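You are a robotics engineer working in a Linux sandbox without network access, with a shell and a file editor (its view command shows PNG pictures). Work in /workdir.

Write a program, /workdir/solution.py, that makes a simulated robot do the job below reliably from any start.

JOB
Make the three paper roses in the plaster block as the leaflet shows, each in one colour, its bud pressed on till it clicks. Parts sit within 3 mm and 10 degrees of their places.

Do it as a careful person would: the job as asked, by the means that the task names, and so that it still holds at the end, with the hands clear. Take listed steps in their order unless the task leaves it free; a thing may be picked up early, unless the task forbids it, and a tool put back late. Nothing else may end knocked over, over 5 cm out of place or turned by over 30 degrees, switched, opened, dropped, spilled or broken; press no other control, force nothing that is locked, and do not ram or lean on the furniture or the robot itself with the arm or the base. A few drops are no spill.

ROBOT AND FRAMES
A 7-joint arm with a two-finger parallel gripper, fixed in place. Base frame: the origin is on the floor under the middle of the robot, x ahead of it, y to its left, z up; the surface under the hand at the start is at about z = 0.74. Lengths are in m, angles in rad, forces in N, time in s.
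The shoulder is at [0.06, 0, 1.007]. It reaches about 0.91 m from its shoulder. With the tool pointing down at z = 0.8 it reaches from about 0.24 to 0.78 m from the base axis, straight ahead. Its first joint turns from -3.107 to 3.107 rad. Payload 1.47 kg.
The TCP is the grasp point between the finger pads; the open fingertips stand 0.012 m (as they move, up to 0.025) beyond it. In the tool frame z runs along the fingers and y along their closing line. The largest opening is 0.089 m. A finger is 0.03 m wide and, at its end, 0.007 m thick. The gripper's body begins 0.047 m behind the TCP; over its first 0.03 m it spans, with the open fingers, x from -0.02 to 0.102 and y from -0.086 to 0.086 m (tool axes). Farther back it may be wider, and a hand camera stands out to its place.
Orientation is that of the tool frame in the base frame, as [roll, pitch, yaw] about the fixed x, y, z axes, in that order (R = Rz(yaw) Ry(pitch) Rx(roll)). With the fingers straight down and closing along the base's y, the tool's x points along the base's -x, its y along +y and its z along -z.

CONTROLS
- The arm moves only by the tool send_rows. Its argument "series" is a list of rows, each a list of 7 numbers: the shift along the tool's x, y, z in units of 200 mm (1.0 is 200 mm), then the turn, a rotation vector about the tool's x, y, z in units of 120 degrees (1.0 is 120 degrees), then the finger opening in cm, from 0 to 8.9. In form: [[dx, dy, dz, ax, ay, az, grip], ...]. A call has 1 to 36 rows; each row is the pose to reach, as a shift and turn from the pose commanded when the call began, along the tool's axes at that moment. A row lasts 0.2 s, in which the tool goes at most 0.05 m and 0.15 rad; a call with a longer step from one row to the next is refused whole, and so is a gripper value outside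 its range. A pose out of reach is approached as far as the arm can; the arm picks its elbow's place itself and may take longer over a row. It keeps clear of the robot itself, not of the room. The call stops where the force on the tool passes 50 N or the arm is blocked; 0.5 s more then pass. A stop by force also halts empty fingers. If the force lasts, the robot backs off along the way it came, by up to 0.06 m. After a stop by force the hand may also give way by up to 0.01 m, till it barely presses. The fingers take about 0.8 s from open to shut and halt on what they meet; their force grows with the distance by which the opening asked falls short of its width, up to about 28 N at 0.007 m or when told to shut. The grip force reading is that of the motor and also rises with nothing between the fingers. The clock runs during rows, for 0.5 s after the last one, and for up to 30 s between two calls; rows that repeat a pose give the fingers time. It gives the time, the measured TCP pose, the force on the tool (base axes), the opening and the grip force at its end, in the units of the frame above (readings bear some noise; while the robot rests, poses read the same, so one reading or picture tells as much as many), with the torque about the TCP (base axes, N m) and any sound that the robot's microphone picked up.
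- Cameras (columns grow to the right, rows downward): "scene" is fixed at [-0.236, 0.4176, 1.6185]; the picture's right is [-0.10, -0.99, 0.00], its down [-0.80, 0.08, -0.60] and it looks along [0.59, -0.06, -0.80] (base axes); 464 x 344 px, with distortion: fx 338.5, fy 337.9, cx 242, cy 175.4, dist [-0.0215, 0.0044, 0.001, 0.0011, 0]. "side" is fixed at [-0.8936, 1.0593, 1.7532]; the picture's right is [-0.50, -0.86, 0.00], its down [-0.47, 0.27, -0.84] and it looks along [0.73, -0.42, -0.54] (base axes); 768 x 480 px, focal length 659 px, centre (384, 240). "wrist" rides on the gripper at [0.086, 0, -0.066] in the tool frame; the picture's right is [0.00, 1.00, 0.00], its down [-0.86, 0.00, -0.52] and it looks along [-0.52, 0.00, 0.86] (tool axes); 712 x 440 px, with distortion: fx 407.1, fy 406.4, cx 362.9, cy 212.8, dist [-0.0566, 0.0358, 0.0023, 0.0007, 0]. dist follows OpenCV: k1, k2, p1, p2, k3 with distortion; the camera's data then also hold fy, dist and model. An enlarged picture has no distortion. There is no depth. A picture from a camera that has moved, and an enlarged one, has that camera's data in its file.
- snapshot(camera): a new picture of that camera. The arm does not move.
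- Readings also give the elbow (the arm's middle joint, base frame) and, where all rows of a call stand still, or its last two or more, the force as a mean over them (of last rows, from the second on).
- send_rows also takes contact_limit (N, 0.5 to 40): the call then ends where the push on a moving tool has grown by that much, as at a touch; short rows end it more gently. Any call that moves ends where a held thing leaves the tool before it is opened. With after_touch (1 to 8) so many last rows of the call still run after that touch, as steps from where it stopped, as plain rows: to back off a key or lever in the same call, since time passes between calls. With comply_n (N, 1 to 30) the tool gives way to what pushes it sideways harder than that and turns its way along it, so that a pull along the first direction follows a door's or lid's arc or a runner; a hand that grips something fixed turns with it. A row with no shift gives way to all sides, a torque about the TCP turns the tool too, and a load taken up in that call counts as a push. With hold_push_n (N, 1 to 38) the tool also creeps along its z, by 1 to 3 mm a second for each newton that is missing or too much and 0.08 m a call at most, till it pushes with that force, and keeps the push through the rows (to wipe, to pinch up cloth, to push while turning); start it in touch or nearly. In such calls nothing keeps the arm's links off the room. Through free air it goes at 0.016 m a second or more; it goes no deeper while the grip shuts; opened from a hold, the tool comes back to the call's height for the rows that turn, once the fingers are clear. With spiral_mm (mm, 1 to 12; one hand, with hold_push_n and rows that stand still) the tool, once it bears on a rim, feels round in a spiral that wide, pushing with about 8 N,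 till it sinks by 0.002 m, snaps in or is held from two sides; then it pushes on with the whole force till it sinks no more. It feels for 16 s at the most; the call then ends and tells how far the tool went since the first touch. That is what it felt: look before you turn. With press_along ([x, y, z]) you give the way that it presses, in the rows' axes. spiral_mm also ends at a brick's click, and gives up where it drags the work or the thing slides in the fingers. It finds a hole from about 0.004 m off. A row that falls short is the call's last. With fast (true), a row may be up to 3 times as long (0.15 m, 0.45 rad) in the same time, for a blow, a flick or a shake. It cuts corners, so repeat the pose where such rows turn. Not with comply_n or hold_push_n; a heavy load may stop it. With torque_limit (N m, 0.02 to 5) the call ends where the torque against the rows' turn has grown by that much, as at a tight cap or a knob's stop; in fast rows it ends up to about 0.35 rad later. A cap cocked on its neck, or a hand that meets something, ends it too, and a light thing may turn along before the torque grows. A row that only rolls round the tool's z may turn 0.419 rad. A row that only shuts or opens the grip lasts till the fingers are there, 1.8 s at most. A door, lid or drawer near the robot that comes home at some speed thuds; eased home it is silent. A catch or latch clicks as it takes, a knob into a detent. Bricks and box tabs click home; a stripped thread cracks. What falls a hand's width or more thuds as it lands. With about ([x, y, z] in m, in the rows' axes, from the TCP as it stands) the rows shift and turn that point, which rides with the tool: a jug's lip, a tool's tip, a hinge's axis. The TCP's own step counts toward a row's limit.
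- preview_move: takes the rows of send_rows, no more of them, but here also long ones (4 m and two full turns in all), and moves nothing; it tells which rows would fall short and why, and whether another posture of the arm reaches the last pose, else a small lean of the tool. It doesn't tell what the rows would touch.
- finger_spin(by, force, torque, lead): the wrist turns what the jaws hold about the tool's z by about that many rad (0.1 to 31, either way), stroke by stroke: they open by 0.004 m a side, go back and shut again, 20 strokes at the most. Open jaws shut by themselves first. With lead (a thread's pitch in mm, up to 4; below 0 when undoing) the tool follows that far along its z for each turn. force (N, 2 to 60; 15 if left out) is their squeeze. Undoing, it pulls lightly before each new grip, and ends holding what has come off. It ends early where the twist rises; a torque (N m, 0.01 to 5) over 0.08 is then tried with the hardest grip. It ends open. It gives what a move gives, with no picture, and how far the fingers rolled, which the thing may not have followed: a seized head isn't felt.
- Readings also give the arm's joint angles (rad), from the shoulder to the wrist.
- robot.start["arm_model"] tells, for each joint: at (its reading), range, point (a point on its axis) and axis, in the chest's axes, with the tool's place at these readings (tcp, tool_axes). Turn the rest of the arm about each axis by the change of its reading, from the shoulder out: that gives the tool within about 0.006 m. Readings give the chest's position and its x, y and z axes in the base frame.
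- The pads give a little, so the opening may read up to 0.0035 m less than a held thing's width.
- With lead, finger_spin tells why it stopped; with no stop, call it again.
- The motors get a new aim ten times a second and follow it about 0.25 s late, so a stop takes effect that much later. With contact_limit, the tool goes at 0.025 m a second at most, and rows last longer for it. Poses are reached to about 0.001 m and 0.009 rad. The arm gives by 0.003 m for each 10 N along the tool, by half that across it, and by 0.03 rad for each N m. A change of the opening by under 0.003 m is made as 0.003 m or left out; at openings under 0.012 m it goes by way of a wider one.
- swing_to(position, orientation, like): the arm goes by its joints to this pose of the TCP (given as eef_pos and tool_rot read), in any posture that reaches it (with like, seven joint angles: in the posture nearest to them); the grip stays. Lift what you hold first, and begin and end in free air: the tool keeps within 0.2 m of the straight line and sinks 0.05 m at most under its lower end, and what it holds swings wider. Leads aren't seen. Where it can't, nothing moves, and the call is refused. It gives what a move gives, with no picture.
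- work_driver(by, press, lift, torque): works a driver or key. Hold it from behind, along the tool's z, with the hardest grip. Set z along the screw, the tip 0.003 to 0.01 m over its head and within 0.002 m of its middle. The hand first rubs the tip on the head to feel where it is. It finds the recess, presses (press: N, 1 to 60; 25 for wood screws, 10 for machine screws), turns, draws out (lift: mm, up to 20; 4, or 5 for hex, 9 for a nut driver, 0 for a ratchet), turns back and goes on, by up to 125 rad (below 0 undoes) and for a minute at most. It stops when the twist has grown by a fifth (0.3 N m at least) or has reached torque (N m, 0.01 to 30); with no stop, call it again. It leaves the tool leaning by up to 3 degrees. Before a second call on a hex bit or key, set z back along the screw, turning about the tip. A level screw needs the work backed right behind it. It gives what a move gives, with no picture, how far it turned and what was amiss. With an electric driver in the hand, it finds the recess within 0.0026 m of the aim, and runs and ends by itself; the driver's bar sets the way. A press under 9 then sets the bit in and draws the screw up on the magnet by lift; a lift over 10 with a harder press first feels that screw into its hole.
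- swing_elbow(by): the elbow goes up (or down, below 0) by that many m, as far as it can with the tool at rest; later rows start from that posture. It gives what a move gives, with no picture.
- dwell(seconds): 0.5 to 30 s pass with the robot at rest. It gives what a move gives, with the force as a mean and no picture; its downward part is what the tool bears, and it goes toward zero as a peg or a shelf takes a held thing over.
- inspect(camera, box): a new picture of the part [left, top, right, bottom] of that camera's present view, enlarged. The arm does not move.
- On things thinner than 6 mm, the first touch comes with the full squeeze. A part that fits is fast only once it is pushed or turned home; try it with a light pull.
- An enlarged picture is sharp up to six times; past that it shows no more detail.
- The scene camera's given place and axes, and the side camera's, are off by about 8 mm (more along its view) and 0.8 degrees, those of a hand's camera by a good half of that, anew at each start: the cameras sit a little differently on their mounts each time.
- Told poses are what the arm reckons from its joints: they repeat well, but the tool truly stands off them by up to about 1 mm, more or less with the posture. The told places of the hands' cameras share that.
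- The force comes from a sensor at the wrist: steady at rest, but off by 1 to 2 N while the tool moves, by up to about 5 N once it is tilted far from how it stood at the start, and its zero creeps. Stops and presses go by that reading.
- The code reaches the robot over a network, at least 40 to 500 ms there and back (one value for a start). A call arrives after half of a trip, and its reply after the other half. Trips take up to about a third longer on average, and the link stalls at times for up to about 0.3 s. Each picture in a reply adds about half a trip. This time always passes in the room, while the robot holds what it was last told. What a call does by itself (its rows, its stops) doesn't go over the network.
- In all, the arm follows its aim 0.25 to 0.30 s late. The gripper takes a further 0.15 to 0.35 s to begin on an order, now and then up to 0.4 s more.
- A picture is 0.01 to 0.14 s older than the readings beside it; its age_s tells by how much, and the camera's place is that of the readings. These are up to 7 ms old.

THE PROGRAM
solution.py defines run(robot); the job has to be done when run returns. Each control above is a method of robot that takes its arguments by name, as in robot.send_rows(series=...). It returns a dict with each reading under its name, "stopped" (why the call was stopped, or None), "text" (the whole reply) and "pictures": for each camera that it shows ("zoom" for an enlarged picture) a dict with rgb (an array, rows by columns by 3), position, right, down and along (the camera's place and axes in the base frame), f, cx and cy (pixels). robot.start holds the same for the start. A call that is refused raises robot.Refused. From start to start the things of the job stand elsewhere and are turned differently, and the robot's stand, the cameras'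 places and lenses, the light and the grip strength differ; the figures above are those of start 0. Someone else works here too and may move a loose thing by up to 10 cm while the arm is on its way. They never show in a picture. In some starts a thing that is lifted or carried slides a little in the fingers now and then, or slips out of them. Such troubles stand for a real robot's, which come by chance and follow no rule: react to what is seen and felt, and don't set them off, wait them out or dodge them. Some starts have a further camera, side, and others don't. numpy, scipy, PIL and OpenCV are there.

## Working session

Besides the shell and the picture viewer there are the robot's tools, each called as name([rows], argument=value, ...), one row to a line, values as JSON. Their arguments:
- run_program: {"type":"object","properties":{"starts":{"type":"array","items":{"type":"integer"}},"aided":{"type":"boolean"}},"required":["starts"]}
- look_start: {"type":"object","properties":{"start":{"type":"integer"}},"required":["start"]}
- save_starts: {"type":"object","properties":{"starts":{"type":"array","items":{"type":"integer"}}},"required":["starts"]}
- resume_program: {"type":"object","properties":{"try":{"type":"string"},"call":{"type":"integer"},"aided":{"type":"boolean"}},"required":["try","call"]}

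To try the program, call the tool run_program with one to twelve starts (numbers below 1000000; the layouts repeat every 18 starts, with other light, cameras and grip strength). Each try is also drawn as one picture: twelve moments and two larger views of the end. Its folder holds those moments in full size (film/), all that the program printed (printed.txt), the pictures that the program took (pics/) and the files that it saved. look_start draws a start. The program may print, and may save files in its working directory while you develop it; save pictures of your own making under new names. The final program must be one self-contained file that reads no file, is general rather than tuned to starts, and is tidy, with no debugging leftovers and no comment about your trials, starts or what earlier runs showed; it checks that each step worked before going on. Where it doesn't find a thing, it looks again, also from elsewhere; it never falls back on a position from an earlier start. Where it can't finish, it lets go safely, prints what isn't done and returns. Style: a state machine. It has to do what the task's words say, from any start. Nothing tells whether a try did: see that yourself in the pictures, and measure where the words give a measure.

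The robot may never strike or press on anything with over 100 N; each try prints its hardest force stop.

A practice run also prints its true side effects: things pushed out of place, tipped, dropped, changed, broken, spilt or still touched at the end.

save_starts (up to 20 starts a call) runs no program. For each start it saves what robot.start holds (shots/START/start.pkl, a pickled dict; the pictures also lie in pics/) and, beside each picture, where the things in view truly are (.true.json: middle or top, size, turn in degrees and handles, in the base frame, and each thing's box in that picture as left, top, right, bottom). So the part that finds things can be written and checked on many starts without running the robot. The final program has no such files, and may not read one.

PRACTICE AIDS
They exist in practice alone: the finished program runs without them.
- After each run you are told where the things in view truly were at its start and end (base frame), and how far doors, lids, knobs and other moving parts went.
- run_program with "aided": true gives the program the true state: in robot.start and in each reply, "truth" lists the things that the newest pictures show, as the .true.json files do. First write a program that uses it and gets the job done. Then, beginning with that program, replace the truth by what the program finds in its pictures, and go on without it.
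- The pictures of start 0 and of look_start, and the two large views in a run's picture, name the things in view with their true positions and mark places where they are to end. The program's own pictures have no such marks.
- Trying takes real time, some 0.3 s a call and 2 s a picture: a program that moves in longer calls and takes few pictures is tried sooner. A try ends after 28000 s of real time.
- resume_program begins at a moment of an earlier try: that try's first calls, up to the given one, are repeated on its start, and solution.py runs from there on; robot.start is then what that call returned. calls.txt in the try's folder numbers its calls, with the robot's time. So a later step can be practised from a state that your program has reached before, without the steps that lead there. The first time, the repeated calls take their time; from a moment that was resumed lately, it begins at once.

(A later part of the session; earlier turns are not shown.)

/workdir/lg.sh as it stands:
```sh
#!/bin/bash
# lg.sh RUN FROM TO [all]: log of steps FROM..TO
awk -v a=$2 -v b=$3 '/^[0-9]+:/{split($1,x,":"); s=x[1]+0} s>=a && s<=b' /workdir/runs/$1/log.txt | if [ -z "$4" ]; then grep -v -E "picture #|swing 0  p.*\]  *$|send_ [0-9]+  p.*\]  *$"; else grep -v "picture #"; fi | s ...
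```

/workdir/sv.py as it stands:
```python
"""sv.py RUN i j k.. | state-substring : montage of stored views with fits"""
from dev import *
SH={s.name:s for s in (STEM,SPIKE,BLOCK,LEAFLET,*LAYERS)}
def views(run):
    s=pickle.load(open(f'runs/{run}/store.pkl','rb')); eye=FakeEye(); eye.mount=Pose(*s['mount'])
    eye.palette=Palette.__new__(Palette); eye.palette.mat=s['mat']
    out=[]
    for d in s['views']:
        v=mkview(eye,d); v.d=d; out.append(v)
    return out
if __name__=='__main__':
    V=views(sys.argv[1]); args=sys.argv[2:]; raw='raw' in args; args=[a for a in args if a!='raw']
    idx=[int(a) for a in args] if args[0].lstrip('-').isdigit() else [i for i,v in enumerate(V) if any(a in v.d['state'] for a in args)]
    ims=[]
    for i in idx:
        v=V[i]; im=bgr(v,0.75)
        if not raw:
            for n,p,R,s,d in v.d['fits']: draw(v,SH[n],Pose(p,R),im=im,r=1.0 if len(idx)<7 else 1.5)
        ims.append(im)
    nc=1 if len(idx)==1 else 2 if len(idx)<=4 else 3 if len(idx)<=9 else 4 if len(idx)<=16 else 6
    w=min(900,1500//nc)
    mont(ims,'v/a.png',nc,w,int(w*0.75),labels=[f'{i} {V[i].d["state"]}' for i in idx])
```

run_program(starts=[0,1,2,3])

```text
start 0: the program ran to its end; ended at 895 s after 698 calls; force stops 0; side effects: none; picture: runs/023_start0/film.png
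truly, at the start (base frame, m): plaster block middle [0.428, 0.411, 0.765], turned 25.0 degrees; rose stem middle [0.165, 0.719, 0.815], turned -40.0 degrees; green calyx middle [0.173, 0.588, 0.763], turned -40.0 degrees; red large petal ring middle [0.277, 0.501, 0.755], turned -171.0 degrees; red medium petal ring middle [0.487, 0.148, 0.756], turned -3.0 degrees; red small petal ring middle [0.086, 0.485, 0.756], turned -73.0 degrees; rose stem middle [0.303, 0.603, 0.815], turned -40.0 degrees; green calyx middle [0.181, 0.458, 0.763], turned -40.0 degrees; cream large petal ring middle [0.234, 0.661, 0.767], turned -40.0 degrees; cream medium petal ring middle [0.391, 0.123, 0.753], turned 112.0 degrees; cream small petal ring middle [0.59, 0.354, 0.756], turned -141.0 degrees; rose stem middle [0.576, 0.294, 0.815], turned -46.0 degrees; green calyx middle [0.7, 0.165, 0.763], turned -46.0 degrees; pink large petal ring middle [0.624, 0.211, 0.757], turned 129.0 degrees; pink medium petal ring middle [0.032, 0.591, 0.756], turned 52.0 degrees; pink small petal ring middle [0.639, 0.043, 0.756], turned 101.0 degrees
truly, at the end (base frame, m): plaster block middle [0.428, 0.411, 0.765], turned 25.0 degrees; rose stem middle [0.501, 0.445, 0.824], turned 25.0 degrees; green calyx middle [0.356, 0.377, 0.868], turned 85.0 degrees; red large petal ring middle [0.357, 0.377, 0.877], turned 55.0 degrees; red medium petal ring middle [0.356, 0.377, 0.883], turned 85.0 degrees; red small petal ring middle [0.357, 0.377, 0.888], turned -65.0 degrees; rose stem middle [0.428, 0.412, 0.824], turned 25.0 degrees; green calyx middle [0.428, 0.412, 0.868], turned -35.0 degrees; cream large petal ring middle [0.429, 0.412, 0.877], turned -125.0 degrees; cream medium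 petal ring middle [0.428, 0.411, 0.883], turned 25.0 degrees; cream small petal ring middle [0.59, 0.354, 0.756], turned -141.0 degrees; rose stem middle [0.356, 0.378, 0.825], turned 25.0 degrees; green calyx middle [0.5, 0.445, 0.868], turned 85.0 degrees; pink large petal ring middle [0.501, 0.445, 0.877], turned -126.0 degrees; pink medium petal ring middle [0.501, 0.445, 0.883], turned -35.0 degrees; pink small petal ring middle [0.639, 0.043, 0.756], turned 101.0 degrees
SETBACK 12:grasp small ring call 462: the fingers can't get at the part
SETBACK 12:locate small ring call 502: the part is not to be seen
SETBACK 12:locate small ring call 541: the part is not to be seen
SETBACK 12:locate small ring call 580: the part is not to be seen
SETBACK 12:locate small ring call 619: the part is not to be seen
SETBACK 12:locate small ring call 658: the part is not to be seen
SETBACK 12:locate small ring call 697: the part is not to be seen
Stopped because the part is not to be seen. Not done: small ring of the red rose, small ring of the cream rose, small ring of the pink rose, bud of the red rose, bud of the cream rose, bud of the pink rose, check of the red rose, check of the cream rose, check of the pink rose.
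END left 9 calls 698 pictures 243 t 895 real 1224 cpu 51

start 1: the program ran to its end; ended at 834 s after 656 calls; force stops 0; side effects: roses middle0 on the floor; picture: runs/023_start1/film.png
truly, at the start (base frame, m): plaster block middle [0.421, 0.383, 0.765], turned 83.0 degrees; rose stem middle [0.171, 0.723, 0.815], turned -38.0 degrees; green calyx middle [0.183, 0.592, 0.763], turned -38.0 degrees; red large petal ring middle [0.226, 0.532, 0.756], turned 140.0 degrees; red medium petal ring middle [0.571, 0.201, 0.756], turned -61.0 degrees; red small petal ring middle [0.161, 0.406, 0.751], turned -116.0 degrees; rose stem middle [0.312, 0.612, 0.815], turned -38.0 degrees; green calyx middle [0.195, 0.462, 0.763], turned -38.0 degrees; cream large petal ring middle [0.242, 0.667, 0.767], turned -38.0 degrees; cream medium petal ring middle [0.674, 0.294, 0.756], turned 150.0 degrees; cream small petal ring middle [0.38, 0.161, 0.752], turned 153.0 degrees; rose stem middle [0.612, 0.289, 0.815], turned -51.0 degrees; green calyx middle [0.726, 0.15, 0.763], turned -51.0 degrees; pink large petal ring middle [0.591, 0.049, 0.757], turned 165.0 degrees; pink medium petal ring middle [0.129, 0.495, 0.757], turned -164.0 degrees; pink small petal ring middle [0.507, 0.015, 0.751], turned 97.0 degrees
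truly, at the end (base frame, m): plaster block middle [0.421, 0.383, 0.765], turned 83.0 degrees; rose stem middle [0.412, 0.304, 0.824], turned -97.0 degrees; green calyx middle [0.411, 0.305, 0.868], turned -99.0 degrees; red large petal ring middle [0.43, 0.463, 0.877], turned 113.0 degrees; red medium petal ring middle [0.44, -0.456, 0.01], turned -137.0 degrees; red small petal ring middle [0.161, 0.406, 0.751], turned -116.0 degrees; rose stem middle [0.421, 0.384, 0.824], turned -97.0 degrees; green calyx middle [0.42, 0.384, 0.868], turned -37.0 degrees; cream large petal ring middle [0.421, 0.384, 0.877], turned 174.0 degrees; cream medium petal ring middle [0.674, 0.294, 0.756], turned 150.0 degrees; cream small petal ring middle [0.38, 0.161, 0.752], turned 153.0 degrees; rose stem middle [0.43, 0.463, 0.824], turned -97.0 degrees; green calyx middle [0.431, 0.463, 0.868], turned -36.0 degrees; pink large petal ring middle [0.412, 0.305, 0.877], turned 53.0 degrees; pink medium petal ring middle [0.129, 0.495, 0.757], turned -164.0 degrees; pink small petal ring middle [0.507, 0.015, 0.751], turned 97.0 degrees
SETBACK 7:align large ring call 277: the held thing left the tool; the commanded pose is now the measured one
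SETBACK 9:align medium ring call 407: the part has shifted in the fingers
SETBACK 9:locate medium ring call 435: the part is not to be seen
SETBACK 9:locate medium ring call 479: the part is not to be seen
SETBACK 9:locate medium ring call 523: the part is not to be seen
SETBACK 9:locate medium ring call 567: the part is not to be seen
SETBACK 9:locate medium ring call 611: the part is not to be seen
SETBACK 9:locate medium ring call 655: the part is not to be seen
Stopped because the part is not to be seen. Not done: medium ring of the red rose, medium ring of the cream rose, medium ring of the pink rose, small ring of the red rose, small ring of the cream rose, small ring of the pink rose, bud of the red rose, bud of the cream rose, bud of the pink rose, check of the red rose, check of the cream rose, check of the pink rose.
END left 12 calls 656 pictures 233 t 834 real 1147 cpu 58

start 2: the program ran to its end; ended at 1205 s after 786 calls; force stops 0; side effects: none; picture: runs/023_start2/film.png
truly, at the start (base frame, m): plaster block middle [0.486, -0.044, 0.765], turned 18.0 degrees; rose stem middle [0.543, 0.355, 0.815], turned -95.0 degrees; green calyx middle [0.44, 0.274, 0.763], turned -95.0 degrees; red large petal ring middle [0.409, 0.147, 0.755], turned 90.0 degrees; red medium petal ring middle [0.599, -0.282, 0.752], turned 169.0 degrees; red small petal ring middle [0.312, 0.397, 0.756], turned -34.0 degrees; rose stem middle [0.528, 0.176, 0.815], turned -95.0 degrees; green calyx middle [0.338, 0.192, 0.763], turned -95.0 degrees; cream large petal ring middle [0.535, 0.266, 0.767], turned -95.0 degrees; cream medium petal ring middle [0.297, -0.267, 0.756], turned -8.0 degrees; cream small petal ring middle [0.4, -0.325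, 0.756], turned -162.0 degrees; rose stem middle [0.522, -0.218, 0.815], turned -80.0 degrees; green calyx middle [0.554, -0.395, 0.763], turned -80.0 degrees; pink large petal ring middle [0.402, -0.405, 0.755], turned -175.0 degrees; pink medium petal ring middle [0.283, 0.314, 0.752], turned -72.0 degrees; pink small petal ring middle [0.334, -0.353, 0.756], turned 145.0 degrees
truly, at the end (base frame, m): plaster block middle [0.486, -0.044, 0.765], turned 18.0 degrees; rose stem middle [0.411, -0.069, 0.824], turned -161.0 degrees; green calyx middle [0.561, -0.018, 0.868], turned -161.0 degrees; red large petal ring middle [0.561, -0.017, 0.877], turned -12.0 degrees; red medium petal ring middle [0.561, -0.018, 0.883], turned 19.0 degrees; red small petal ring middle [0.561, -0.018, 0.888], turned -71.0 degrees; rose stem middle [0.486, -0.044, 0.824], turned -161.0 degrees; green calyx middle [0.486, -0.043, 0.868], turned 79.0 degrees; cream large petal ring middle [0.486, -0.044, 0.877], turned -132.0 degrees; cream medium petal ring middle [0.486, -0.044, 0.883], turned -101.0 degrees; cream small petal ring middle [0.486, -0.044, 0.888], turned 109.0 degrees; rose stem middle [0.562, -0.018, 0.824], turned -162.0 degrees; green calyx middle [0.411, -0.069, 0.868], turned -101.0 degrees; pink large petal ring middle [0.411, -0.069, 0.877], turned 48.0 degrees; pink medium petal ring middle [0.412, -0.07, 0.883], turned 139.0 degrees; pink small petal ring middle [0.412, -0.07, 0.888], turned 48.0 degrees
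SETBACK 9:align medium ring call 371: the part has shifted in the fingers
The three roses are made.
END left 0 calls 786 pictures 208 t 1205 real 1671 cpu 49

start 3: the program ran to its end; ended at 1271 s after 893 calls; force stops 0; side effects: none; picture: runs/023_start3/film.png
truly, at the start (base frame, m): plaster block middle [0.438, 0.327, 0.765], turned 17.0 degrees; rose stem middle [0.199, 0.616, 0.815], turned -46.0 degrees; green calyx middle [0.193, 0.485, 0.763], turned -46.0 degrees; red large petal ring middle [0.07, 0.543, 0.755], turned 155.0 degrees; red medium petal ring middle [0.419, 0.082, 0.753], turned 32.0 degrees; red small petal ring middle [0.046, 0.437, 0.756], turned 84.0 degrees; rose stem middle [0.324, 0.486, 0.815], turned -46.0 degrees; green calyx middle [0.187, 0.355, 0.763], turned -46.0 degrees; cream large petal ring middle [0.261, 0.551, 0.767], turned -46.0 degrees; cream medium petal ring middle [0.507, 0.095, 0.756], turned 25.0 degrees; cream small petal ring middle [0.475, -0.007, 0.752], turned -9.0 degrees; rose stem middle [0.615, 0.244, 0.815], turned -54.0 degrees; green calyx middle [0.722, 0.098, 0.763], turned -54.0 degrees; pink large petal ring middle [0.542, 0.225, 0.755], turned -133.0 degrees; pink medium petal ring middle [0.119, 0.594, 0.756], turned -36.0 degrees; pink small petal ring middle [0.659, 0.135, 0.756], turned 104.0 degrees
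truly, at the end (base frame, m): plaster block middle [0.438, 0.327, 0.765], turned 17.0 degrees; rose stem middle [0.438, 0.327, 0.824], turned 13.0 degrees; green calyx middle [0.437, 0.327, 0.868], turned -44.0 degrees; red large petal ring middle [0.361, 0.305, 0.877], turned -72.0 degrees; red medium petal ring middle [0.362, 0.305, 0.883], turned 79.0 degrees; red small petal ring middle [0.361, 0.305, 0.888], turned 108.0 degrees; rose stem middle [0.515, 0.351, 0.824], turned 17.0 degrees; green calyx middle [0.515, 0.351, 0.868], turned -43.0 degrees; cream large petal ring middle [0.438, 0.327, 0.877], turned -14.0 degrees; cream medium petal ring middle [0.438, 0.327, 0.883], turned 136.0 degrees; cream small petal ring middle [0.438, 0.327, 0.888], turned -134.0 degrees; rose stem middle [0.361, 0.304, 0.824], turned 18.0 degrees; green calyx middle [0.362, 0.305, 0.868], turned -41.0 degrees; pink large petal ring middle [0.515, 0.351, 0.877], turned -132.0 degrees; pink medium petal ring middle [0.515, 0.351, 0.883], turned -162.0 degrees; pink small petal ring middle [0.515, 0.351, 0.888], turned 108.0 degrees
SETBACK 2:locate stem call 108: the part is not to be seen
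SETBACK 2:locate stem call 155: the part is not to be seen
SETBACK 14:grasp small ring call 620: the fingers did not close on the part
The three roses are made.
END left 0 calls 893 pictures 261 t 1271 real 1781 cpu 75
```

```bash
cd /workdir && ./lg.sh 023_start1 7 7 | cut -c1-200 | head -50; ./lg.sh 023_start1 9 9 all | cut -c1-200 | head -60
```

```text
7:locate large ring 1 call 262 t 346 real 448
 263 swing 0 p [380.2 556.7 946.1] w 62.8 F [ 0. -0.3 0.1] q [ 0.99 0.41 0.06 1.64 0.03 0.83 -0.9 ] want [ 1.01 0.41 0.03 1.64 0.05 0.83 -0.92] [380.44 556.81 945.87]
 264 swing 0 p [282.1 594.9 906.7] w 62.8 F [ 0.3 -0.3 -0.6] q [ 1.19 0.34 0.02 2.02 0.14 0.25 -0.22] want [ 1.22 0.33 0. 2.02 0.18 0.25 -0.25] [282.31 594.14 906.45]
 recognise large ring #[85, 86] sup 0.96 det 0.95 n 272 [242.41 666.39 757.79] tilt 0.3 spin 22.3 
7:grasp large ring 1 call 267 t 352 real 455
 choose_grasp (0.3s) cost 0.0 open 69 in part: [ 0. 0. 33.72] tilt 180.0 spin -30.0 tool [242.35 666.53 791.51] tilt 179.7 spin -12.1
 fit large ring #[87] sup 0.93 det 0.93 n 136 [241.78 666.82 757.42] tilt 0.3 spin 22.2 moved [-0.61 0.45 -0.37] 0.1deg
 272 send_ 9 {'contact_limit': 4} p [241.8 667. 790.8] w 68.8 F [-0.2 -0.3 0.2] 
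 held large ring #[88] sup 0.90 det 0.91 n 132 [241.31 666.79 811.05] tilt 0.8 spin 22.0 moved [-0.31 -0.37 -0.47] 0.5deg
 measure_held (0.0s) held [-0.59 0.23 34.65] axis [ 0. -0.01 -1. ]
7:align large ring 1 call 275 t 364 real 469
 277 swing 0 p [374.8 527.1 965.2] w 22.8 F [-0.1 -0.3 0.3] the held thing left the tool; the commanded pose is now the measured one ['heard: thud'] q [ 1.04 0.51 -0.02 1.35 0.03 1.29 -0.67] want [ 1.
SETBACK 7:align large ring call 277: the held thing left the tool; the commanded pose is now the measured one
7:recover large ring 1 call 277 t 368 real 475
7:survey large ring 1 call 280 t 372 real 479
 281 swing 0 p [ 648. 96.8 1040.5] w 10.0 F [ 0.1 -0.7 0.4] q [ 0.11 0.47 -0. 1.19 0.14 1.52 -1.05] want [ 0.11 0.47 -0.01 1.2 0.14 1.51 -1.05] [ 648.35 97.31 1040.35]
 282 swing 0 p [ 502.2 -372.1 1069.4] w 10.0 F [ 0. -0.6 -0.3] q [-0.81 0.43 -0.01 1.2 0.27 1.59 -1.44] want [-0.81 0.43 -0. 1.18 0.27 1.59 -1.43] [ 503.31 -372.11 1068.91]
 283 swing 0 p [ 68.3 -562.1 1100.6] w 10.0 F [ 0.1 -0.1 -0.5] q [-1.72 0.39 -0.02 1.18 0.39 1.67 -1.81] want [-1.73 0.39 -0. 1.18 0.39 1.67 -1.81] [ 67.34 -561.93 1100.19]
 fit block #[100, 99, 101, 98] sup 0.69 det 0.54 n 434 [420.92 382.37 788.37] tilt 0.0 spin -96.8 moved [ 0.67 -0.56 0.01] 0.0deg
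 fit block #[100, 101, 102, 99] sup 0.38 det 0.15 n 348 [461.94 625.02 788.35] tilt 0.0 spin -41.9 moved [ 1.94 -2.98 -0. ] 2.1deg
 spots [(5, 572, 200, 19, ''), (5, 160, 404, 12, ''), (5, 632, 182, 8, ''), (6, 674, 294, 20, ''), (6, 658, -222, 20, ''), (6, 380, 528, 17, ''), (6, 380, 162, 11, ''), (6, 406, 530, 11, ''), (6, 94, 
7:locate large ring 1 call 313 t 406 real 526
 314 swing 0 p [318.7 558.3 977.1] w 10.0 F [0. 0.1 0.3] q [ 0.64 0.39 0.56 1.62 -0.13 0.99 -0.65] want [ 0.65 0.39 0.54 1.62 -0.12 0.99 -0.66] [319.17 558.51 977.29]
 315 swing 0 p [590.8 315.4 958.4] w 10.0 F [-0.2 -0.2 -0.4] q [ 0.48 0.2 0.06 2.05 -0.16 0.35 0.23] want [ 0.53 0.2 0.01 2.05 -0.14 0.36 0.21] [590.96 314.38 958.21]
 recognise large ring #[104, 105] sup 0.37 det 0.63 n 297 [672.93 297.09 742.59] tilt 35.7 spin -10.9 
 321 swing 0 p [486. 378.6 948.5] w 10.0 F [ 0.4 -0.2 0. ] q [ 0.64 0.12 0.12 2.1 -0.32 0.54 0.63] want [ 0.66 0.12 0.1 2.11 -0.31 0.54 0.62] [486.01 379. 948.38]
 322 swing 0 p [329.9 458.6 958.7] w 10.0 F [ 0.3 -0.2 -0.8] q [ 0.89 0.03 0.27 2.16 -0.68 0.72 1.4 ] want [ 1.16 0.03 0. 2.16 -0.68 0.72 1.39] [329.81 458.28 958.21]
 recognise large ring #[106, 107] sup 0.87 det 0.93 n 271 [390.15 518.66 739.55] tilt 14.7 spin -41.2 
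7:grasp large ring 1 call 326 t 425 real 548
 choose_grasp (0.6s) cost 0.0 open 69 in part: [ 0. 0. 33.72] tilt 180.0 spin -150.0 tool [386.13 526.21 772.17] tilt 165.3 spin -52.7
 328 swing 0 p [375.2 547. 929. ] w 69.6 F [ 0. -0.3 0. ] q [ 1.06 0.56 0.16 1.43 -0.53 1.18 0.42] want [ 1.07 0.56 0.15 1.43 -0.52 1.18 0.42] [375.46 547.04 929.07]
 329 swing 0 p [380.9 536.4 853.2] w 69.6 F [-0.4 -0.3 -0.2] q [ 1.08 0.77 0.03 1.25 -0.24 1.28 -0.71] want [ 1.11 0.77 0. 1.24 -0.22 1.28 -0.71] [380.76 536.29 852.92]
 fit large ring #[108] sup 0.92 det 0.90 n 136 [390.43 518.6 740.38] tilt 14.4 spin -41.5 moved [ 0.46 -0.02 0.84] 1.2deg
 333 send_ 9 {'contact_limit': 4} p [387.1 527.1 773.2] w 69.6 F [ 0.2 -0.4 0.2] 
 held large ring #[109] sup 0.88 det 0.86 n 132 [391.96 519.37 794.9 ] tilt 15.1 spin -39.4 moved [ 0.77 1.58 -0.31] 3.4deg
 measure_held (0.0s) held [ 0.74 0.7 34.05] axis [ 0. -0.03 -1. ]
7:align large ring 1 call 336 t 441 real 569
 338 swing 0 p [404.1 482.3 964.6] w 52.4 F [-0.1 -0.6 0.2] q [ 0.96 0.48 0.04 1.4 -0.13 1.33 0.39] want [ 0.97 0.48 0.03 1.4 -0.12 1.33 0.39] [403.77 482.39 963.83]
 339 swing 0 p [413.7 424.4 958.3] w 52.4 F [ 0.2 -0.6 0.4] q [ 0.87 0.26 0.01 1.75 -0. 1.11 1.55] want [ 0.88 0.26 -0. 1.74 -0. 1.11 1.55] [413.57 424.75 957.64]
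 fit calyx #[110, 111] sup 0.85 det 0.80 n 272 [419.7 383.82 861.67] tilt 0.6 spin -96.7 moved [-0.08 0.83 -0.06] 0.6deg
 bring (0.0s) err [0.49 0.4 0.07] part err [0.55 0.41 0.07] at [420.25 384.23 912.75] seat [419.7 383.82 866.67] cost 0.0 x [ 0.78 -0.62 0. ] z [ 0.02 0.02 -1. ]
 held large ring #[112] sup 0.88 det 0.88 n 132 [420.04 384.28 912.48] tilt 0.3 spin 173.5 moved [-0.15 0.06 -0.27] 0.5deg
 measure_held (0.0s) held [ 0.54 0.75 34.32] axis [ 0.01 -0.03 -1. ]
 fit spike #[110, 111, 112] sup 0.90 det 0.00 n 136 [420.37 383.53 754.04] tilt 0.1 spin -96.9 moved [ 0.77 -0.18 0.36] 0.1deg
7:insert large ring 1 call 344 t 451 real 586
 bring (0.0s) err [0.26 0.15 0.44] part err [0.24 0.12 0.44] at [420.72 383.77 896.48] seat [420.48 383.66 867.04] cost 0.0 x [ 0.78 -0.62 0.01] z [ 0.03 0.02 -1. ]
 346 send_ 9 {'contact_limit': 5} p [420.1 384.2 921.5] w 52.4 F [ 0.3 -0.6 0.1] 
 347 send_ 11 {'contact_limit': 5} p [419.5 383.3 901.7] w 52.4 F [ 0.3 -0.6 -0.1] 
7:release large ring 1 call 347 t 458 real 596
7:verify large ring 1 call 349 t 461 real 600
9:locate medium ring 0 call 384 t 505 real 664
 385 swing 0 p [407.2 267.6 948.6] w 61.2 F [ 0.7 -0.8 0. ] q [ 0.53 -0.15 0.04 2.29 0.24 0.92 0.45] want [ 0.52 -0.15 0.06 2.29 0.24 0.91 0.45] [406.73 267.91 948.29]
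 386 swing 0 p [452.3 230.5 928.1] w 61.2 F [ 0.2 -0.8 0. ] q [ 0.41 -0.12 -0.01 2.37 0.52 0.76 -0.56] want [ 0.38 -0.12 0.02 2.37 0.53 0.76 -0.56] [452.05 230.96 927.98]
 387 swing 0 p [495.9 161.2 905.7] w 61.2 F [ 0.5 -0.2 -0.5] q [ 0.24 -0.09 -0.01 2.44 0.82 0.6 -1.57] want [ 0.23 -0.09 -0. 2.44 0.82 0.6 -1.57] [495.79 161.23 905.74]
 389 send_ 5 p [597. 117.7 906.5] w 61.2 F [ 0.1 -0.1 -0.7] 
 recognise medium ring #[124, 125] sup 0.95 det 0.96 n 272 [571.21 200.32 744.83] tilt 0.2 spin -1.6 
9:grasp medium ring 0 call 390 t 513 real 674
 choose_grasp (0.4s) cost 0.3 open 56 in part: [ 0. 0. 37.24] tilt 180.0 spin -120.0 tool [571.31 200.33 782.07] tilt 179.8 spin 74.3
 391 send_ 2 p [597.1 117.8 906.8] w 56.4 F [ 0.2 -0.2 -0.6] 
 392 swing 0 p [571.3 200.4 851.3] w 56.4 F [ 0.4 -0.7 -0.1] q [ 0.41 0.39 -0.04 1.87 0.02 0.88 -1.71] want [ 0.37 0.39 -0. 1.87 0. 0.88 -1.69] [571.43 200.35 851.08]
 393 send_ 2 p [571.9 200.4 827.3] w 56.4 F [ 0.2 -0.4 0.3] 
 fit medium ring #[126] sup 0.90 det 0.91 n 157 [571.66 200.04 745.13] tilt 0.6 spin -1.5 moved [ 0.39 -0.19 0.3 ] 0.7deg
 395 send_ 2 p [571.3 200.2 808.1] w 56.4 F [ 0.5 -0.5 0.1] 
 396 send_ 9 {'contact_limit': 4} p [571.8 200.7 783.1] w 56.4 F [ 0.4 -0.3 0.1] 
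 397 send_ 2 p [571.8 200.7 783. ] w 40.4 F [ 0.4 -0.4 0.1] 
 398 send_ 6 p [571.7 200.6 837.4] w 40.4 F [ 0.3 -0.4 0. ] 
 held medium ring #[127] sup 0.93 det 0.91 n 132 [572.25 200.3 799.3 ] tilt 1.1 spin -1.8 moved [ 0.52 0.3 -0.23] 0.9deg
 measure_held (0.0s) held [-0.6 0.37 38.1 ] axis [ 0.02 -0.01 -1. ]
9:align medium ring 0 call 399 t 525 real 690
 400 send_ 5 p [571.5 200.6 967.3] w 32.4 F [ 0.2 -0.7 0. ] 
 401 swing 0 p [506.7 321.9 965. ] w 32.4 F [-0.4 -0.4 -0.1] q [ 0.61 0.27 0.01 1.71 0. 1.15 -0.61] want [ 0.63 0.27 -0. 1.72 0. 1.15 -0.62] [506.71 321.32 963.83]
 402 swing 0 p [414.1 423.2 961.1] w 32.4 F [ 0.1 -0.6 0. ] q [ 0.84 0.26 0.03 1.73 -0. 1.13 0.47] want [ 0.87 0.26 -0. 1.74 0.01 1.12 0.46] [413.92 422.64 960.57]
 404 send_ 3 p [390.4 477.5 961.4] w 32.4 F [ 0.4 -0.5 0. ] 
 fit large ring #[128, 129] sup 0.90 det 0.80 n 272 [429.84 462.45 867.24] tilt 0.4 spin -66.7 moved [ 0.46 -0.09 0.36] 0.4deg
 406 send_ 6 p [429.8 462.2 952. ] w 32.4 F [ 0.3 -0.7 -0.1] 
 bring (0.0s) err [-0.06 -0.09 0.66] part err [-0.09 -0.11 0.66] at [429.75 462.34 913.89] seat [429.84 462.45 874.24] cost 1.0 x [0.92 0.4 0.02] z [ 0.01 0.02 -1. ]
 held medium ring #[130] sup 0.71 det 0.65 n 90 [421.79 459.46 918.56] tilt 27.6 spin -96.7 moved [-3.69 -1.12 3.53] 27.5deg
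 measure_held (0.6s) held [-8.92 -0.21 33.32] axis [ 0.48 -0.01 -0.88]
 fit spike #[128, 129, 130] sup 0.91 det 0.00 n 137 [430.5 462.26 754.47] tilt 0.0 spin -96.9 moved [ 0.7 -0.11 0.23] 0.0deg
SETBACK 9:align medium ring call 407: the part has shifted in the fingers
9:recover medium ring 0 call 407 t 535 real 712
 408 send_ 2 p [429.6 462.2 952. ] w 32.4 F [ 0.3 -0.6 0.1] 
 409 send_ 6 p [430.1 462.5 996.7] w 32.4 F [-0.2 -0.5 -0.1] 
 held medium ring #[131] sup 0.66 det 0.62 n 91 [422.12 459.65 964.11] tilt 30.7 spin -89.5 moved [0.41 0.25 0.58] 7.7deg
 measure_held (0.6s) held [-8.94 -0.1 32.47] axis [ 0.52 -0.02 -0.85]
9:align medium ring 0 call 410 t 539 real 719
9:set_down medium ring 0 call 410 t 539 real 719
 411 swing 0 p [309.1 506.5 922.6] w 32.4 F [ 0.5 -0.9 0.2] q [ 0.94 0.37 0.07 1.71 0.33 1.11 -0.73] want [ 0.98 0.37 0.02 1.7 0.34 1.12 -0.74] [309.46 506.14 922.07]
 412 swing 0 p [209. 512.1 860.8] w 32.4 F [ 0.4 -0.4 0.2] q [ 1.06 0.35 0.04 1.97 0.69 0.94 -1.97] want [ 1.1 0.35 -0. 1.96 0.7 0.95 -1.97] [208.59 512.13 861.02]
 413 send_ 3 p [208.7 511.7 817.2] w 32.4 F [ 0.4 -0.6 0.4] 
 414 send_ 3 p [209. 512.2 788.9] w 32.4 F [ 0.3 -0.4 0.4] 
 415 send_ 14 {'contact_limit': 2.5} p [209.2 512. 774.9] w 32.4 F [ 0.1 -0.5 0.4] 
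 416 send_ 2 p [209. 511.9 775.1] w 42.0 F [ 0.6 -1. 0.3] 
 417 send_ 6 p [208.8 512.4 825.2] w 42.0 F [ 0.3 -0.6 0.2] 
9:locate medium ring 0 call 417 t 553 real 743
 418 send_ 2 p [208.7 512.1 858.5] w 42.0 F [ 0.3 -0.8 0. ] 
 419 swing 0 p [232.8 475. 869.6] w 42.0 F [ 0.1 -0.6 -0.3] q [ 1.16 0.12 0.01 2.29 0.53 0.53 -1.21] want [ 1.12 0.12 0.04 2.29 0.52 0.52 -1.2 ] [232.41 474.68 868.7 ]
 420 swing 0 p [237.6 438.5 902.2] w 42.0 F [ 0.4 -0.1 -0.6] q [ 1.18 -0.12 0.05 2.62 0.43 0.12 -0.49] want [ 1.22 -0.12 -0. 2.62 0.38 0.11 -0.45] [237.23 438.27 902.09]
 422 send_ 5 p [131.2 466. 901.5] w 42.0 F [ 0.4 -0.5 -0.3] 
 424 swing 0 p [209.9 452.1 883.2] w 42.0 F [ 0.3 -0.7 0. ] q [ 0.93 0.04 0.27 2.31 0.25 0.65 -1.01] want [ 0.95 0.04 0.25 2.31 0.26 0.65 -1.01] [209.35 452.28 882.78]
 425 swing 0 p [236.5 442.8 906.9] w 42.0 F [ 0. -0.6 0.3] q [ 0.92 0.22 0.05 1.98 0.54 1.2 -2.2 ] want [ 0.97 0.23 0. 1.98 0.54 1.2 -2.2 ] [236.84 442.42 906.45]
 427 send_ 5 p [210.9 335.3 906.1] w 42.0 F [ 0.2 -0.1 0.4] 
 recognise medium ring #[134, 135] sup 0.31 det 0.51 n 299 [161.68 396.18 740.52] tilt 49.2 spin -20.5 
 429 send_ 5 p [ 211.3 335.7 1027.9] w 42.0 F [ 0.2 -0.6 0.3] 
 430 swing 0 p [417.1 284.5 961.2] w 42.0 F [ 0. -0.6 0.1] q [ 0.58 -0.13 0.05 2.23 0.15 0.91 -0.96] want [ 0.62 -0.13 0.01 2.24 0.15 0.9 -0.95] [416.54 284.28 961.26]
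 431 swing 0 p [503.9 241.2 927.7] w 42.0 F [ 0.2 -0.5 -0.5] q [ 0.46 -0.03 0.04 2.31 -0.06 0.54 -0.31] want [ 0.48 -0.03 0.02 2.32 -0.07 0.53 -0.3 ] [503.37 241.3 927.89]
 432 swing 0 p [552.7 213.3 905.7] w 42.0 F [ 0.1 -0.1 -0.5] q [ 0.41 0.06 -0.02 2.4 -0.27 0.15 0.33] want [ 0.39 0.06 -0. 2.4 -0.29 0.15 0.35] [552.57 213.65 905.74]
 434 send_ 5 p [586.7 109.2 907.3] w 42.0 F [ 0. -0.7 -0.7] 
 recognise medium ring #[136, 137] sup 0.25 det 0.55 n 298 [636.67 181.53 750.81] tilt 28.1 spin 36.1 
SETBACK 9:locate medium ring call 435: the part is not to be seen
```

```bash
cd /workdir && python3 sv.py 023_start1 127 128 130 131 132 133; grep -n -E "^ *(39[5-9]|40[0-9]|41[0-9])" runs/023_start1/calls.txt | head -30 | cut -c1-160
```

```text
395:395 518.8 s send_rows
396:396 521.2 s send_rows
397:397 523.5 s send_rows
398:398 525.4 s send_rows
399:399 525.5 s inspect
400:400 527.8 s send_rows
401:401 529.8 s swing_to
402:402 531.9 s swing_to
403:403 532.0 s inspect
404:404 533.2 s send_rows
405:405 533.3 s inspect
406:406 535.2 s send_rows
407:407 535.3 s inspect
408:408 537.0 s send_rows
409:409 538.8 s send_rows
410:410 538.9 s inspect
411:411 542.0 s swing_to
412:412 544.2 s swing_to
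413:413 545.5 s send_rows
414:414 546.6 s send_rows
415:415 550.1 s send_rows
416:416 551.3 s send_rows
417:417 553.1 s send_rows
418:418 554.1 s send_rows
419:419 555.8 s swing_to
```

View /workdir/v/a.png

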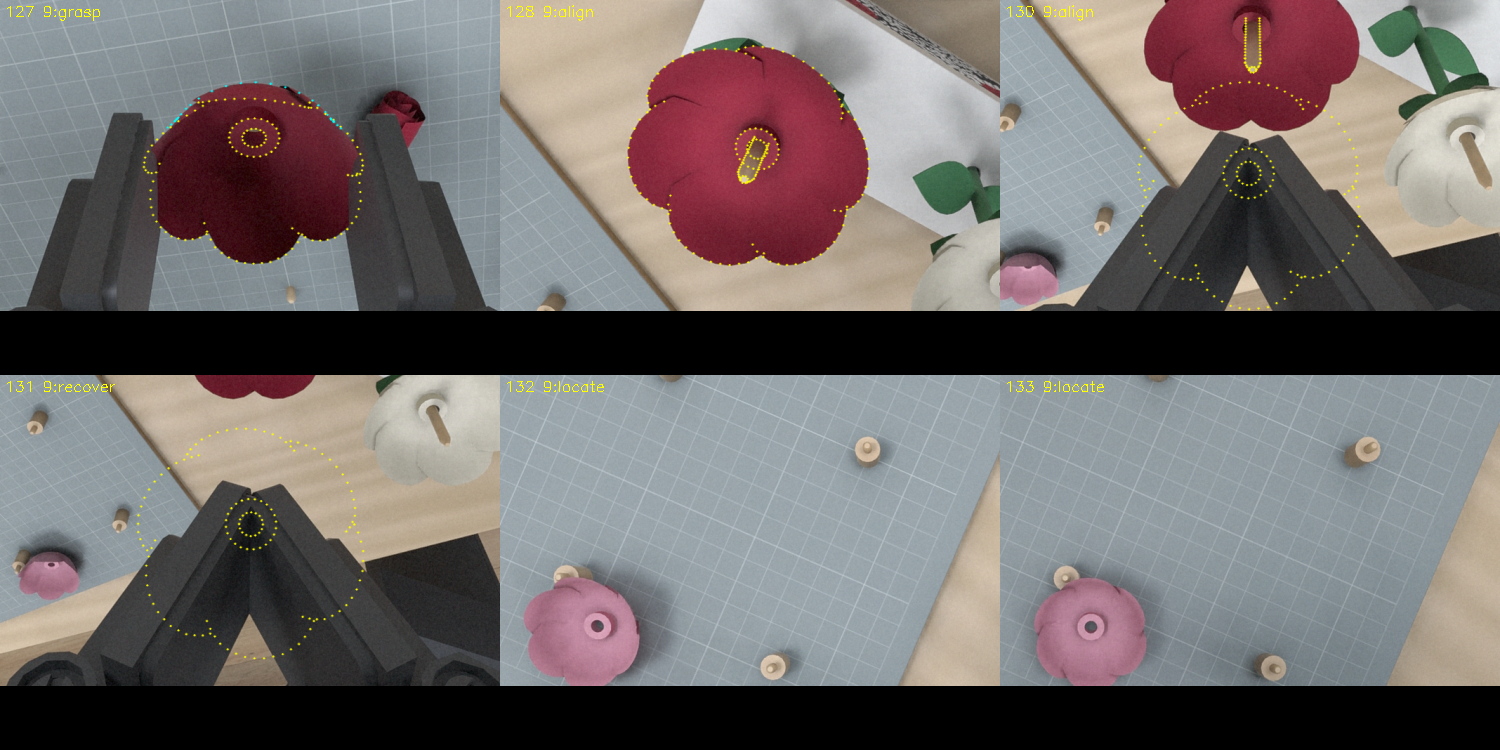

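```bash
cd /workdir && ./lg.sh 023_start2 9 9 all | grep -v swing | cut -c1-170 | sed -n '6,42p'; echo; ./lg.sh 023_start3 14 14 all | grep -v swing | cut -c1-170 | head -24; echo; ./lg.sh 023_start3 2 2 | grep -v swing | cut -c1-400 | head -24
```

```text
 choose_grasp (0.7s) cost 1.0 open 56 in part: [-3.86 -2.23 36.65] tilt 165.0 spin 30.0 tool [ 607.23 -282.67 776.95] tilt 167.8 spin -43.7
 353 send_ 2 p [ 520.5 -295.6 911.9] w 56.8 F [0. 0.7 0.2] 
 357 send_ 3 p [ 616.2 -284.1 821.1] w 56.8 F [-0.3 0.2 0. ] 
 fit medium ring #[108] sup 0.90 det 0.90 n 167 [ 594.92 -282.36 742.22] tilt 26.1 spin -10.1 moved [0.02 0.33 0.07] 0.2deg
 359 send_ 2 p [ 612.6 -283.2 801.1] w 56.8 F [-0.2 -0.2 -0.2] 
 360 send_ 9 {'contact_limit': 4} p [ 607.7 -282.5 776.8] w 56.8 F [0. 0. 0.] 
 361 send_ 2 p [ 607.7 -282.4 776.9] w 41.5 F [ 0. 0.2 -0.1] 
 362 send_ 6 p [ 606.9 -282.5 832.4] w 41.5 F [0.5 0. 0. ] 
 held medium ring #[109] sup 0.89 det 0.86 n 130 [ 594.33 -282.32 797.59] tilt 25.9 spin -10.2 moved [ 0.2 0.05 -0.12] 0.6deg
 measure_held (0.0s) held [ 5.25 0.19 36.63] axis [-0.25 -0.01 -0.97]
9:align medium ring 0 call 363 t 532 real 689
 364 send_ 2 p [ 607.1 -282.2 867.8] w 40.5 F [0.5 0.1 0.3] 
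 368 send_ 3 p [542.4 17.2 960.5] w 40.5 F [ 0.1 -0.1 0.2] 
 fit large ring #[110, 111] sup 0.89 det 0.81 n 272 [561.66 -17.09 867.03] tilt 0.9 spin -131.5 moved [-0.05 -0.11 -0.61] 0.9deg
 370 send_ 6 p [565.2 -18.5 950.3] w 40.5 F [ 0.1 -0.1 0.2] 
 bring (0.0s) err [-0.44 -0.48 0.49] part err [-0.3 -0.52 0.47] at [561.36 -17.61 913.5 ] seat [561.66 -17.09 878.03] cost 3.0 x [ 0.95 -0.19 -0.25] z [-0.24 0.06 -0.97]
 held medium ring #[112] sup 0.89 det 0.87 n 119 [560.71 -20.63 914.83] tilt 9.2 spin 145.0 moved [-0.16 -1.5 1.2 ] 11.3deg
 measure_held (0.6s) held [ 4.93 3.34 35.32] axis [-0.23 -0.17 -0.96]
 fit spike #[110, 111, 112] sup 0.91 det 0.00 n 121 [561.63 -17.73 754.38] tilt 0.0 spin -161.4 moved [-0.04 -0.66 0.35] 0.0deg
SETBACK 9:align medium ring call 371: the part has shifted in the fingers
9:recover medium ring 0 call 371 t 542 real 708
 372 send_ 2 p [565.2 -18.4 950.2] w 40.5 F [0.2 0. 0. ] 
 373 send_ 6 p [565.6 -18.3 994.9] w 40.5 F [ 0. 0.3 -0.3] 
 held medium ring #[113] sup 0.90 det 0.87 n 116 [561.47 -20.59 959.63] tilt 9.7 spin 145.6 moved [ 0.33 -0.02 0.19] 0.7deg
 measure_held (0.0s) held [ 5.24 3.41 35.03] axis [-0.23 -0.18 -0.96]
9:align medium ring 0 call 374 t 547 real 715
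9:set_down medium ring 0 call 374 t 547 real 715
 376 send_ 3 p [ 499.3 -356.6 820.1] w 40.5 F [0.2 0. 0.3] 
 377 send_ 3 p [ 499.2 -357.5 792.5] w 40.5 F [0.5 0.1 0. ] 
 378 send_ 14 {'contact_limit': 2.5} p [ 499.3 -356.9 780.5] w 40.5 F [ 0. -0.1 0.6] STOP 14 
 379 send_ 2 p [ 499.4 -356.9 780.5] w 50.0 F [ 0.1 -0.1 0.3] 
 380 send_ 6 p [ 499.6 -357.2 830.6] w 50.0 F [ 0.2 -0.1 0.3] 
9:locate medium ring 0 call 380 t 561 real 735
 381 send_ 2 p [ 499.3 -357.7 860.9] w 50.0 F [0.4 0.1 0.2] 
 384 send_ 5 p [ 483.6 -266. 909.3] w 50.0 F [-0.5 0.9 -0.3] 
 recognise medium ring #[114, 115] sup 0.96 det 0.95 n 272 [ 496.53 -354. 745.62] tilt 0.1 spin -24.3 
9:grasp medium ring 0 call 385 t 566 real 743

14:locate small ring 2 call 609 t 844 real 1162
 612 send_ 5 p [612.4 69.4 910.3] w 38.4 F [-1.3 -0.8 0.1] 
 recognise small ring #[195, 196] sup 0.90 det 0.94 n 284 [657.36 135.3 746.09] tilt 0.1 spin -16.0 
14:grasp small ring 2 call 613 t 849 real 1169
 choose_grasp (1.1s) cost 0.0 open 42 in part: [ 0. 0. 38.52] tilt 180.0 spin -90.0 tool [657.41 135.34 784.61] tilt 179.9 spin -167.3
 614 send_ 2 p [612.4 69.4 910.3] w 42.3 F [-1.2 -0.8 0.1] 
 616 send_ 2 p [657.4 135.3 829.5] w 42.3 F [-1. -0.6 -0.1] 
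 fit small ring #[197] sup 0.90 det 0.92 n 171 [657.7 135.38 746.03] tilt 1.0 spin -15.9 moved [ 0.37 0.24 -0.07] 0.9deg
 618 send_ 3 p [657.9 135.5 809.5] w 42.3 F [-0.9 -0.8 0.3] 
 619 send_ 9 {'contact_limit': 4} p [657.7 135.5 784.8] w 42.3 F [-0.7 -0.3 0.3] 
 620 send_ 2 p [657.7 135.5 784.9] w 0.0 F [-0.9 -0.5 0.5] 
SETBACK 14:grasp small ring call 620: the fingers did not close on the part
14:recover small ring 2 call 620 t 860 real 1181
 621 send_ 2 p [657.8 135.5 784.9] w 10.1 F [-1.1 -0.8 0.6] 
 622 send_ 6 p [657.8 135.7 834.8] w 10.1 F [-1.1 -0.5 -0.3] 
14:survey small ring 2 call 622 t 864 real 1184
 623 send_ 2 p [658.2 135.5 855.6] w 10.1 F [-1.2 -0.6 -0.1] 
 626 send_ 2 p [ 71.7 -561.5 1102.1] w 10.1 F [-0.9 -0.6 0.4] 
 628 send_ 5 p [ 198.1 -544.6 1101.9] w 10.1 F [-1. -0.5 0.1] 
 630 send_ 5 p [ 317.4 -499.7 1101.8] w 10.1 F [-1. -0.5 0.1] 
 632 send_ 5 p [ 422.9 -428.6 1101.9] w 10.1 F [-1.2 -0.8 0. ] 
 634 send_ 5 p [ 509.4 -336.3 1102.3] w 10.1 F [-0.6 -0.6 0.1] 
 636 send_ 5 p [ 573.8 -226.6 1101.6] w 10.1 F [-0.8 -0.6 0. ] 
 638 send_ 5 p [ 611.7 -105.7 1101.5] w 10.1 F [-0.7 -0.8 0.3] 

2:locate stem 2 call 108 t 144 real 187
SETBACK 2:locate stem call 108: the part is not to be seen
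2:recover stem 2 call 108 t 144 real 187
2:survey stem 2 call 109 t 146 real 189
 fit block #[50, 51, 49, 52] sup 0.88 det 0.69 n 438 [437.48 326.93 789.63] tilt 0.0 spin 16.9 moved [0.2 0.29 0.01] 0.0deg
 fit block #[50, 51, 49, 52] sup 0.88 det 0.69 n 438 [437.48 326.93 789.63] tilt 0.0 spin 16.9 moved [ 1.48 -1.07 0.01] 0.9deg
 spots [(4, 192, 484, 18, ''), (4, 186, 354, 17, ''), (4, 718, 106, 10, ''), (4, 714, 90, 7, ''), (4, 328, 480, 6, ''), (4, 732, 114, 4, ''), (5, 70, 542, 25, ''), (5, 416, 82, 16, ''), (5, 46, 436, 12, ''), (5, 662, 82,
2:locate stem 2 call 141 t 180 real 235
 recognise stem #[55, 56] sup 0.35 det 0.39 n 545 [374.27 537.76 763.7 ] tilt 93.0 spin -101.3 
 recognise stem #[57, 58] sup 0.35 det 0.37 n 610 [724.3 94.82 695.39] tilt 2.1 spin -108.2 
 recognise stem #[59, 60] sup 0.38 det 0.35 n 601 [678.85 153.96 770.35] tilt 92.8 spin 36.6 
SETBACK 2:locate stem call 155: the part is not to be seen
2:recover stem 2 call 155 t 210 real 284
2:survey stem 2 call 156 t 218 real 290
 fit block #[71, 70, 72, 73] sup 0.90 det 0.73 n 382 [437.37 327.22 789.66] tilt 0.0 spin 16.9 moved [0.09 0.59 0.03] 0.0deg
 fit block #[71, 70, 72, 73] sup 0.90 det 0.72 n 382 [437.37 327.22 789.65] tilt 0.0 spin 16.9 moved [ 1.37 -0.78 0.03] 0.9deg
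 spots [(4, 323, 486, 30, 'S'), (4, 724, 100, 18, ''), (4, 192, 486, 18, ''), (4, 186, 354, 18, ''), (5, 68, 542, 26, ''), (5, 416, 82, 16, ''), (5, 46, 436, 13, ''), (5, 662, 82, 8, ''), (6, 260, 554, 27, ''), (6, 506, 
2:locate stem 2 call 188 t 252 real 342
 standing stem #[76, 77] sup 0.76 det 0.84 n 616 [323. 485.49 746.22] tilt 0.2 spin -45.9 
2:grasp stem 2 call 193 t 261 real 352
 choose_grasp (0.1s) cost 0.0 open 32 in part: [ 0. 0. 136.79] tilt 180.0 spin -90.0 tool [322.98 485.9 883.01] tilt 179.8 spin -38.7
 fit stem #[78] sup 0.72 det 0.85 n 333 [322.87 485.66 746.96] tilt 0.5 spin -45.9 moved [0.17 0.45 0.74] 0.3deg
 198 send_ 9 {'contact_limit': 4} p [323.6 486.5 884. ] w 31.9 F [-0.3 -0.6 -0.1] 
 held stem #[79] sup 0.90 det 0.83 n 202 [323.05 486. 801.05] tilt 0.2 spin -45.9 moved [-0.17 -0.3 -0.41] 0.4deg
```

```bash
cd /workdir && ./lg.sh 023_start0 12 12 | grep -v swing | cut -c1-420 | head -16; python3 - <<'E'
from sv import *
V=views('023_start0'); print([(i,v.d['state']) for i,v in enumerate(V) if v.d['state'].startswith('12') and 'survey' not in v.d['state']][:14])
E
```

```text
12:locate small ring 0 call 427 t 574 real 785
 recognise small ring #[130, 131] sup 0.91 det 0.93 n 284 [ 86.66 484.19 745.04] tilt 0.1 spin -13.9 
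12:grasp small ring 0 call 432 t 580 real 794
 choose_grasp (0.7s) cost 0.0 open 42 in part: [ 0. 0. 38.52] tilt 180.0 spin -30.0 tool [ 86.71 484.11 783.55] tilt 179.9 spin 41.7
 fit small ring #[132] sup 0.87 det 0.92 n 170 [ 85.89 484.12 745.02] tilt 1.1 spin -13.6 moved [-0.61 0.05 -0.01] 1.1deg
 438 send_ 9 {'contact_limit': 4} p [ 86.2 484.3 783.6] w 42.8 F [0.1 0.2 0.1] 
 held small ring #[133] sup 0.92 det 0.89 n 138 [ 85.25 484.13 799.75] tilt 1.2 spin -13.4 moved [-0.95 -0.44 -0.57] 0.4deg
 measure_held (0.0s) held [-1.32 0.23 39.15] axis [ 0.02 -0.01 -1. ]
12:align small ring 0 call 441 t 594 real 812
 fit medium ring #[134, 135] sup 0.90 det 0.81 n 272 [355.06 377.41 872.99] tilt 0.2 spin 24.2 moved [-0.12 -0.38 -0.18] 0.4deg
 bring (0.0s) err [-0.48 -0.21 -0.06] part err [-0.5 -0.19 -0.06] at [354.56 377.22 913.93] seat [355.06 377.41 881.99] cost 2.0 x [0.91 0.41 0.02] z [ 0.01 0.02 -1. ]
 held small ring #[136] sup 0.92 det 0.90 n 140 [354.35 377.12 913.66] tilt 0.2 spin -5.7 moved [-0.19 -0.11 -0.27] 0.2deg
 measure_held (0.0s) held [-1.57 0.22 39.41] axis [ 0.02 -0.01 -1. ]
 fit spike #[134, 135, 136] sup 0.90 det 0.00 n 120 [355.08 377.69 755. ] tilt 0.0 spin 24.5 moved [0.04 0.36 0. ] 0.0deg
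12:insert small ring 0 call 448 t 602 real 826
 bring (0.0s) err [ 0.45 -0.22 0.17] part err [ 0.33 -0.14 0.17] at [355.43 377.63 897.16] seat [355.1 377.78 882. ] cost 2.0 x [0.91 0.41 0.02] z [ 0.02 0.02 -1. ]
[(130, '12:locate'), (131, '12:locate'), (132, '12:grasp'), (133, '12:grasp'), (134, '12:align'), (135, '12:align'), (136, '12:align'), (137, '12:verify'), (138, '12:verify'), (139, '12:verify'), (140, '12:verify'), (156, '12:locate'), (157, '12:locate'), (173, '12:locate')]
```

```bash
cd /workdir && ./lg.sh 023_start0 12 12 | grep -v swing | cut -c1-320 | sed -n '17,32p'; python3 sv.py 023_start0 136 137 138 139 140 156
```

```text
 451 send_ 9 {'contact_limit': 5} p [356.2 378. 927. ] w 26.7 F [0. 0. 0.] 
 452 send_ 4 {'contact_limit': 5} p [356.1 378.2 921.4] w 26.7 F [0. 0.1 0.1] 
12:release small ring 0 call 452 t 610 real 837
12:verify small ring 0 call 454 t 613 real 843
 fit small ring #[137, 138] sup 0.77 det 0.82 n 320 [355.66 376.08 875.32] tilt 1.4 spin -5.4 moved [ 0.59 -1.52 -2.68] 1.4deg
 recognise small ring #[139, 140] sup 0.75 det 0.80 n 284 [356.51 376.42 875.48] tilt 0.3 spin -5.3 
12:grasp small ring 0 call 462 t 620 real 853
SETBACK 12:grasp small ring call 462: the fingers can't get at the part
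12:recover small ring 0 call 462 t 620 real 854
12:survey small ring 0 call 463 t 623 real 856
 fit block #[152, 151, 153, 150] sup 0.67 det 0.55 n 464 [427.54 411.07 789.05] tilt 0.0 spin 24.5 moved [-0.56 0.25 0.04] 0.0deg
 fit block #[152, 151, 153, 150] sup 0.67 det 0.55 n 464 [427.52 411.06 789.05] tilt 0.0 spin 24.5 moved [ 3.52 -0.94 0.04] 0.5deg
 spots [(5, 660, 136, 7, ''), (6, 972, -84, 14, ''), (6, 592, 352, 13, ''), (6, 108, 578, 10, ''), (6, 640, -286, 7, ''), (6, 982, -104, 6, ''), (7, 638, 42, 13, ''), (7, 446, 222, 8, '')]
12:locate small ring 0 call 496 t 658 real 905
 recognise small ring #[156, 157] sup 0.34 det 0.39 n 311 [657.48 145.29 730.86] tilt 42.0 spin -27.7 
SETBACK 12:locate small ring call 502: the part is not to be seen
```

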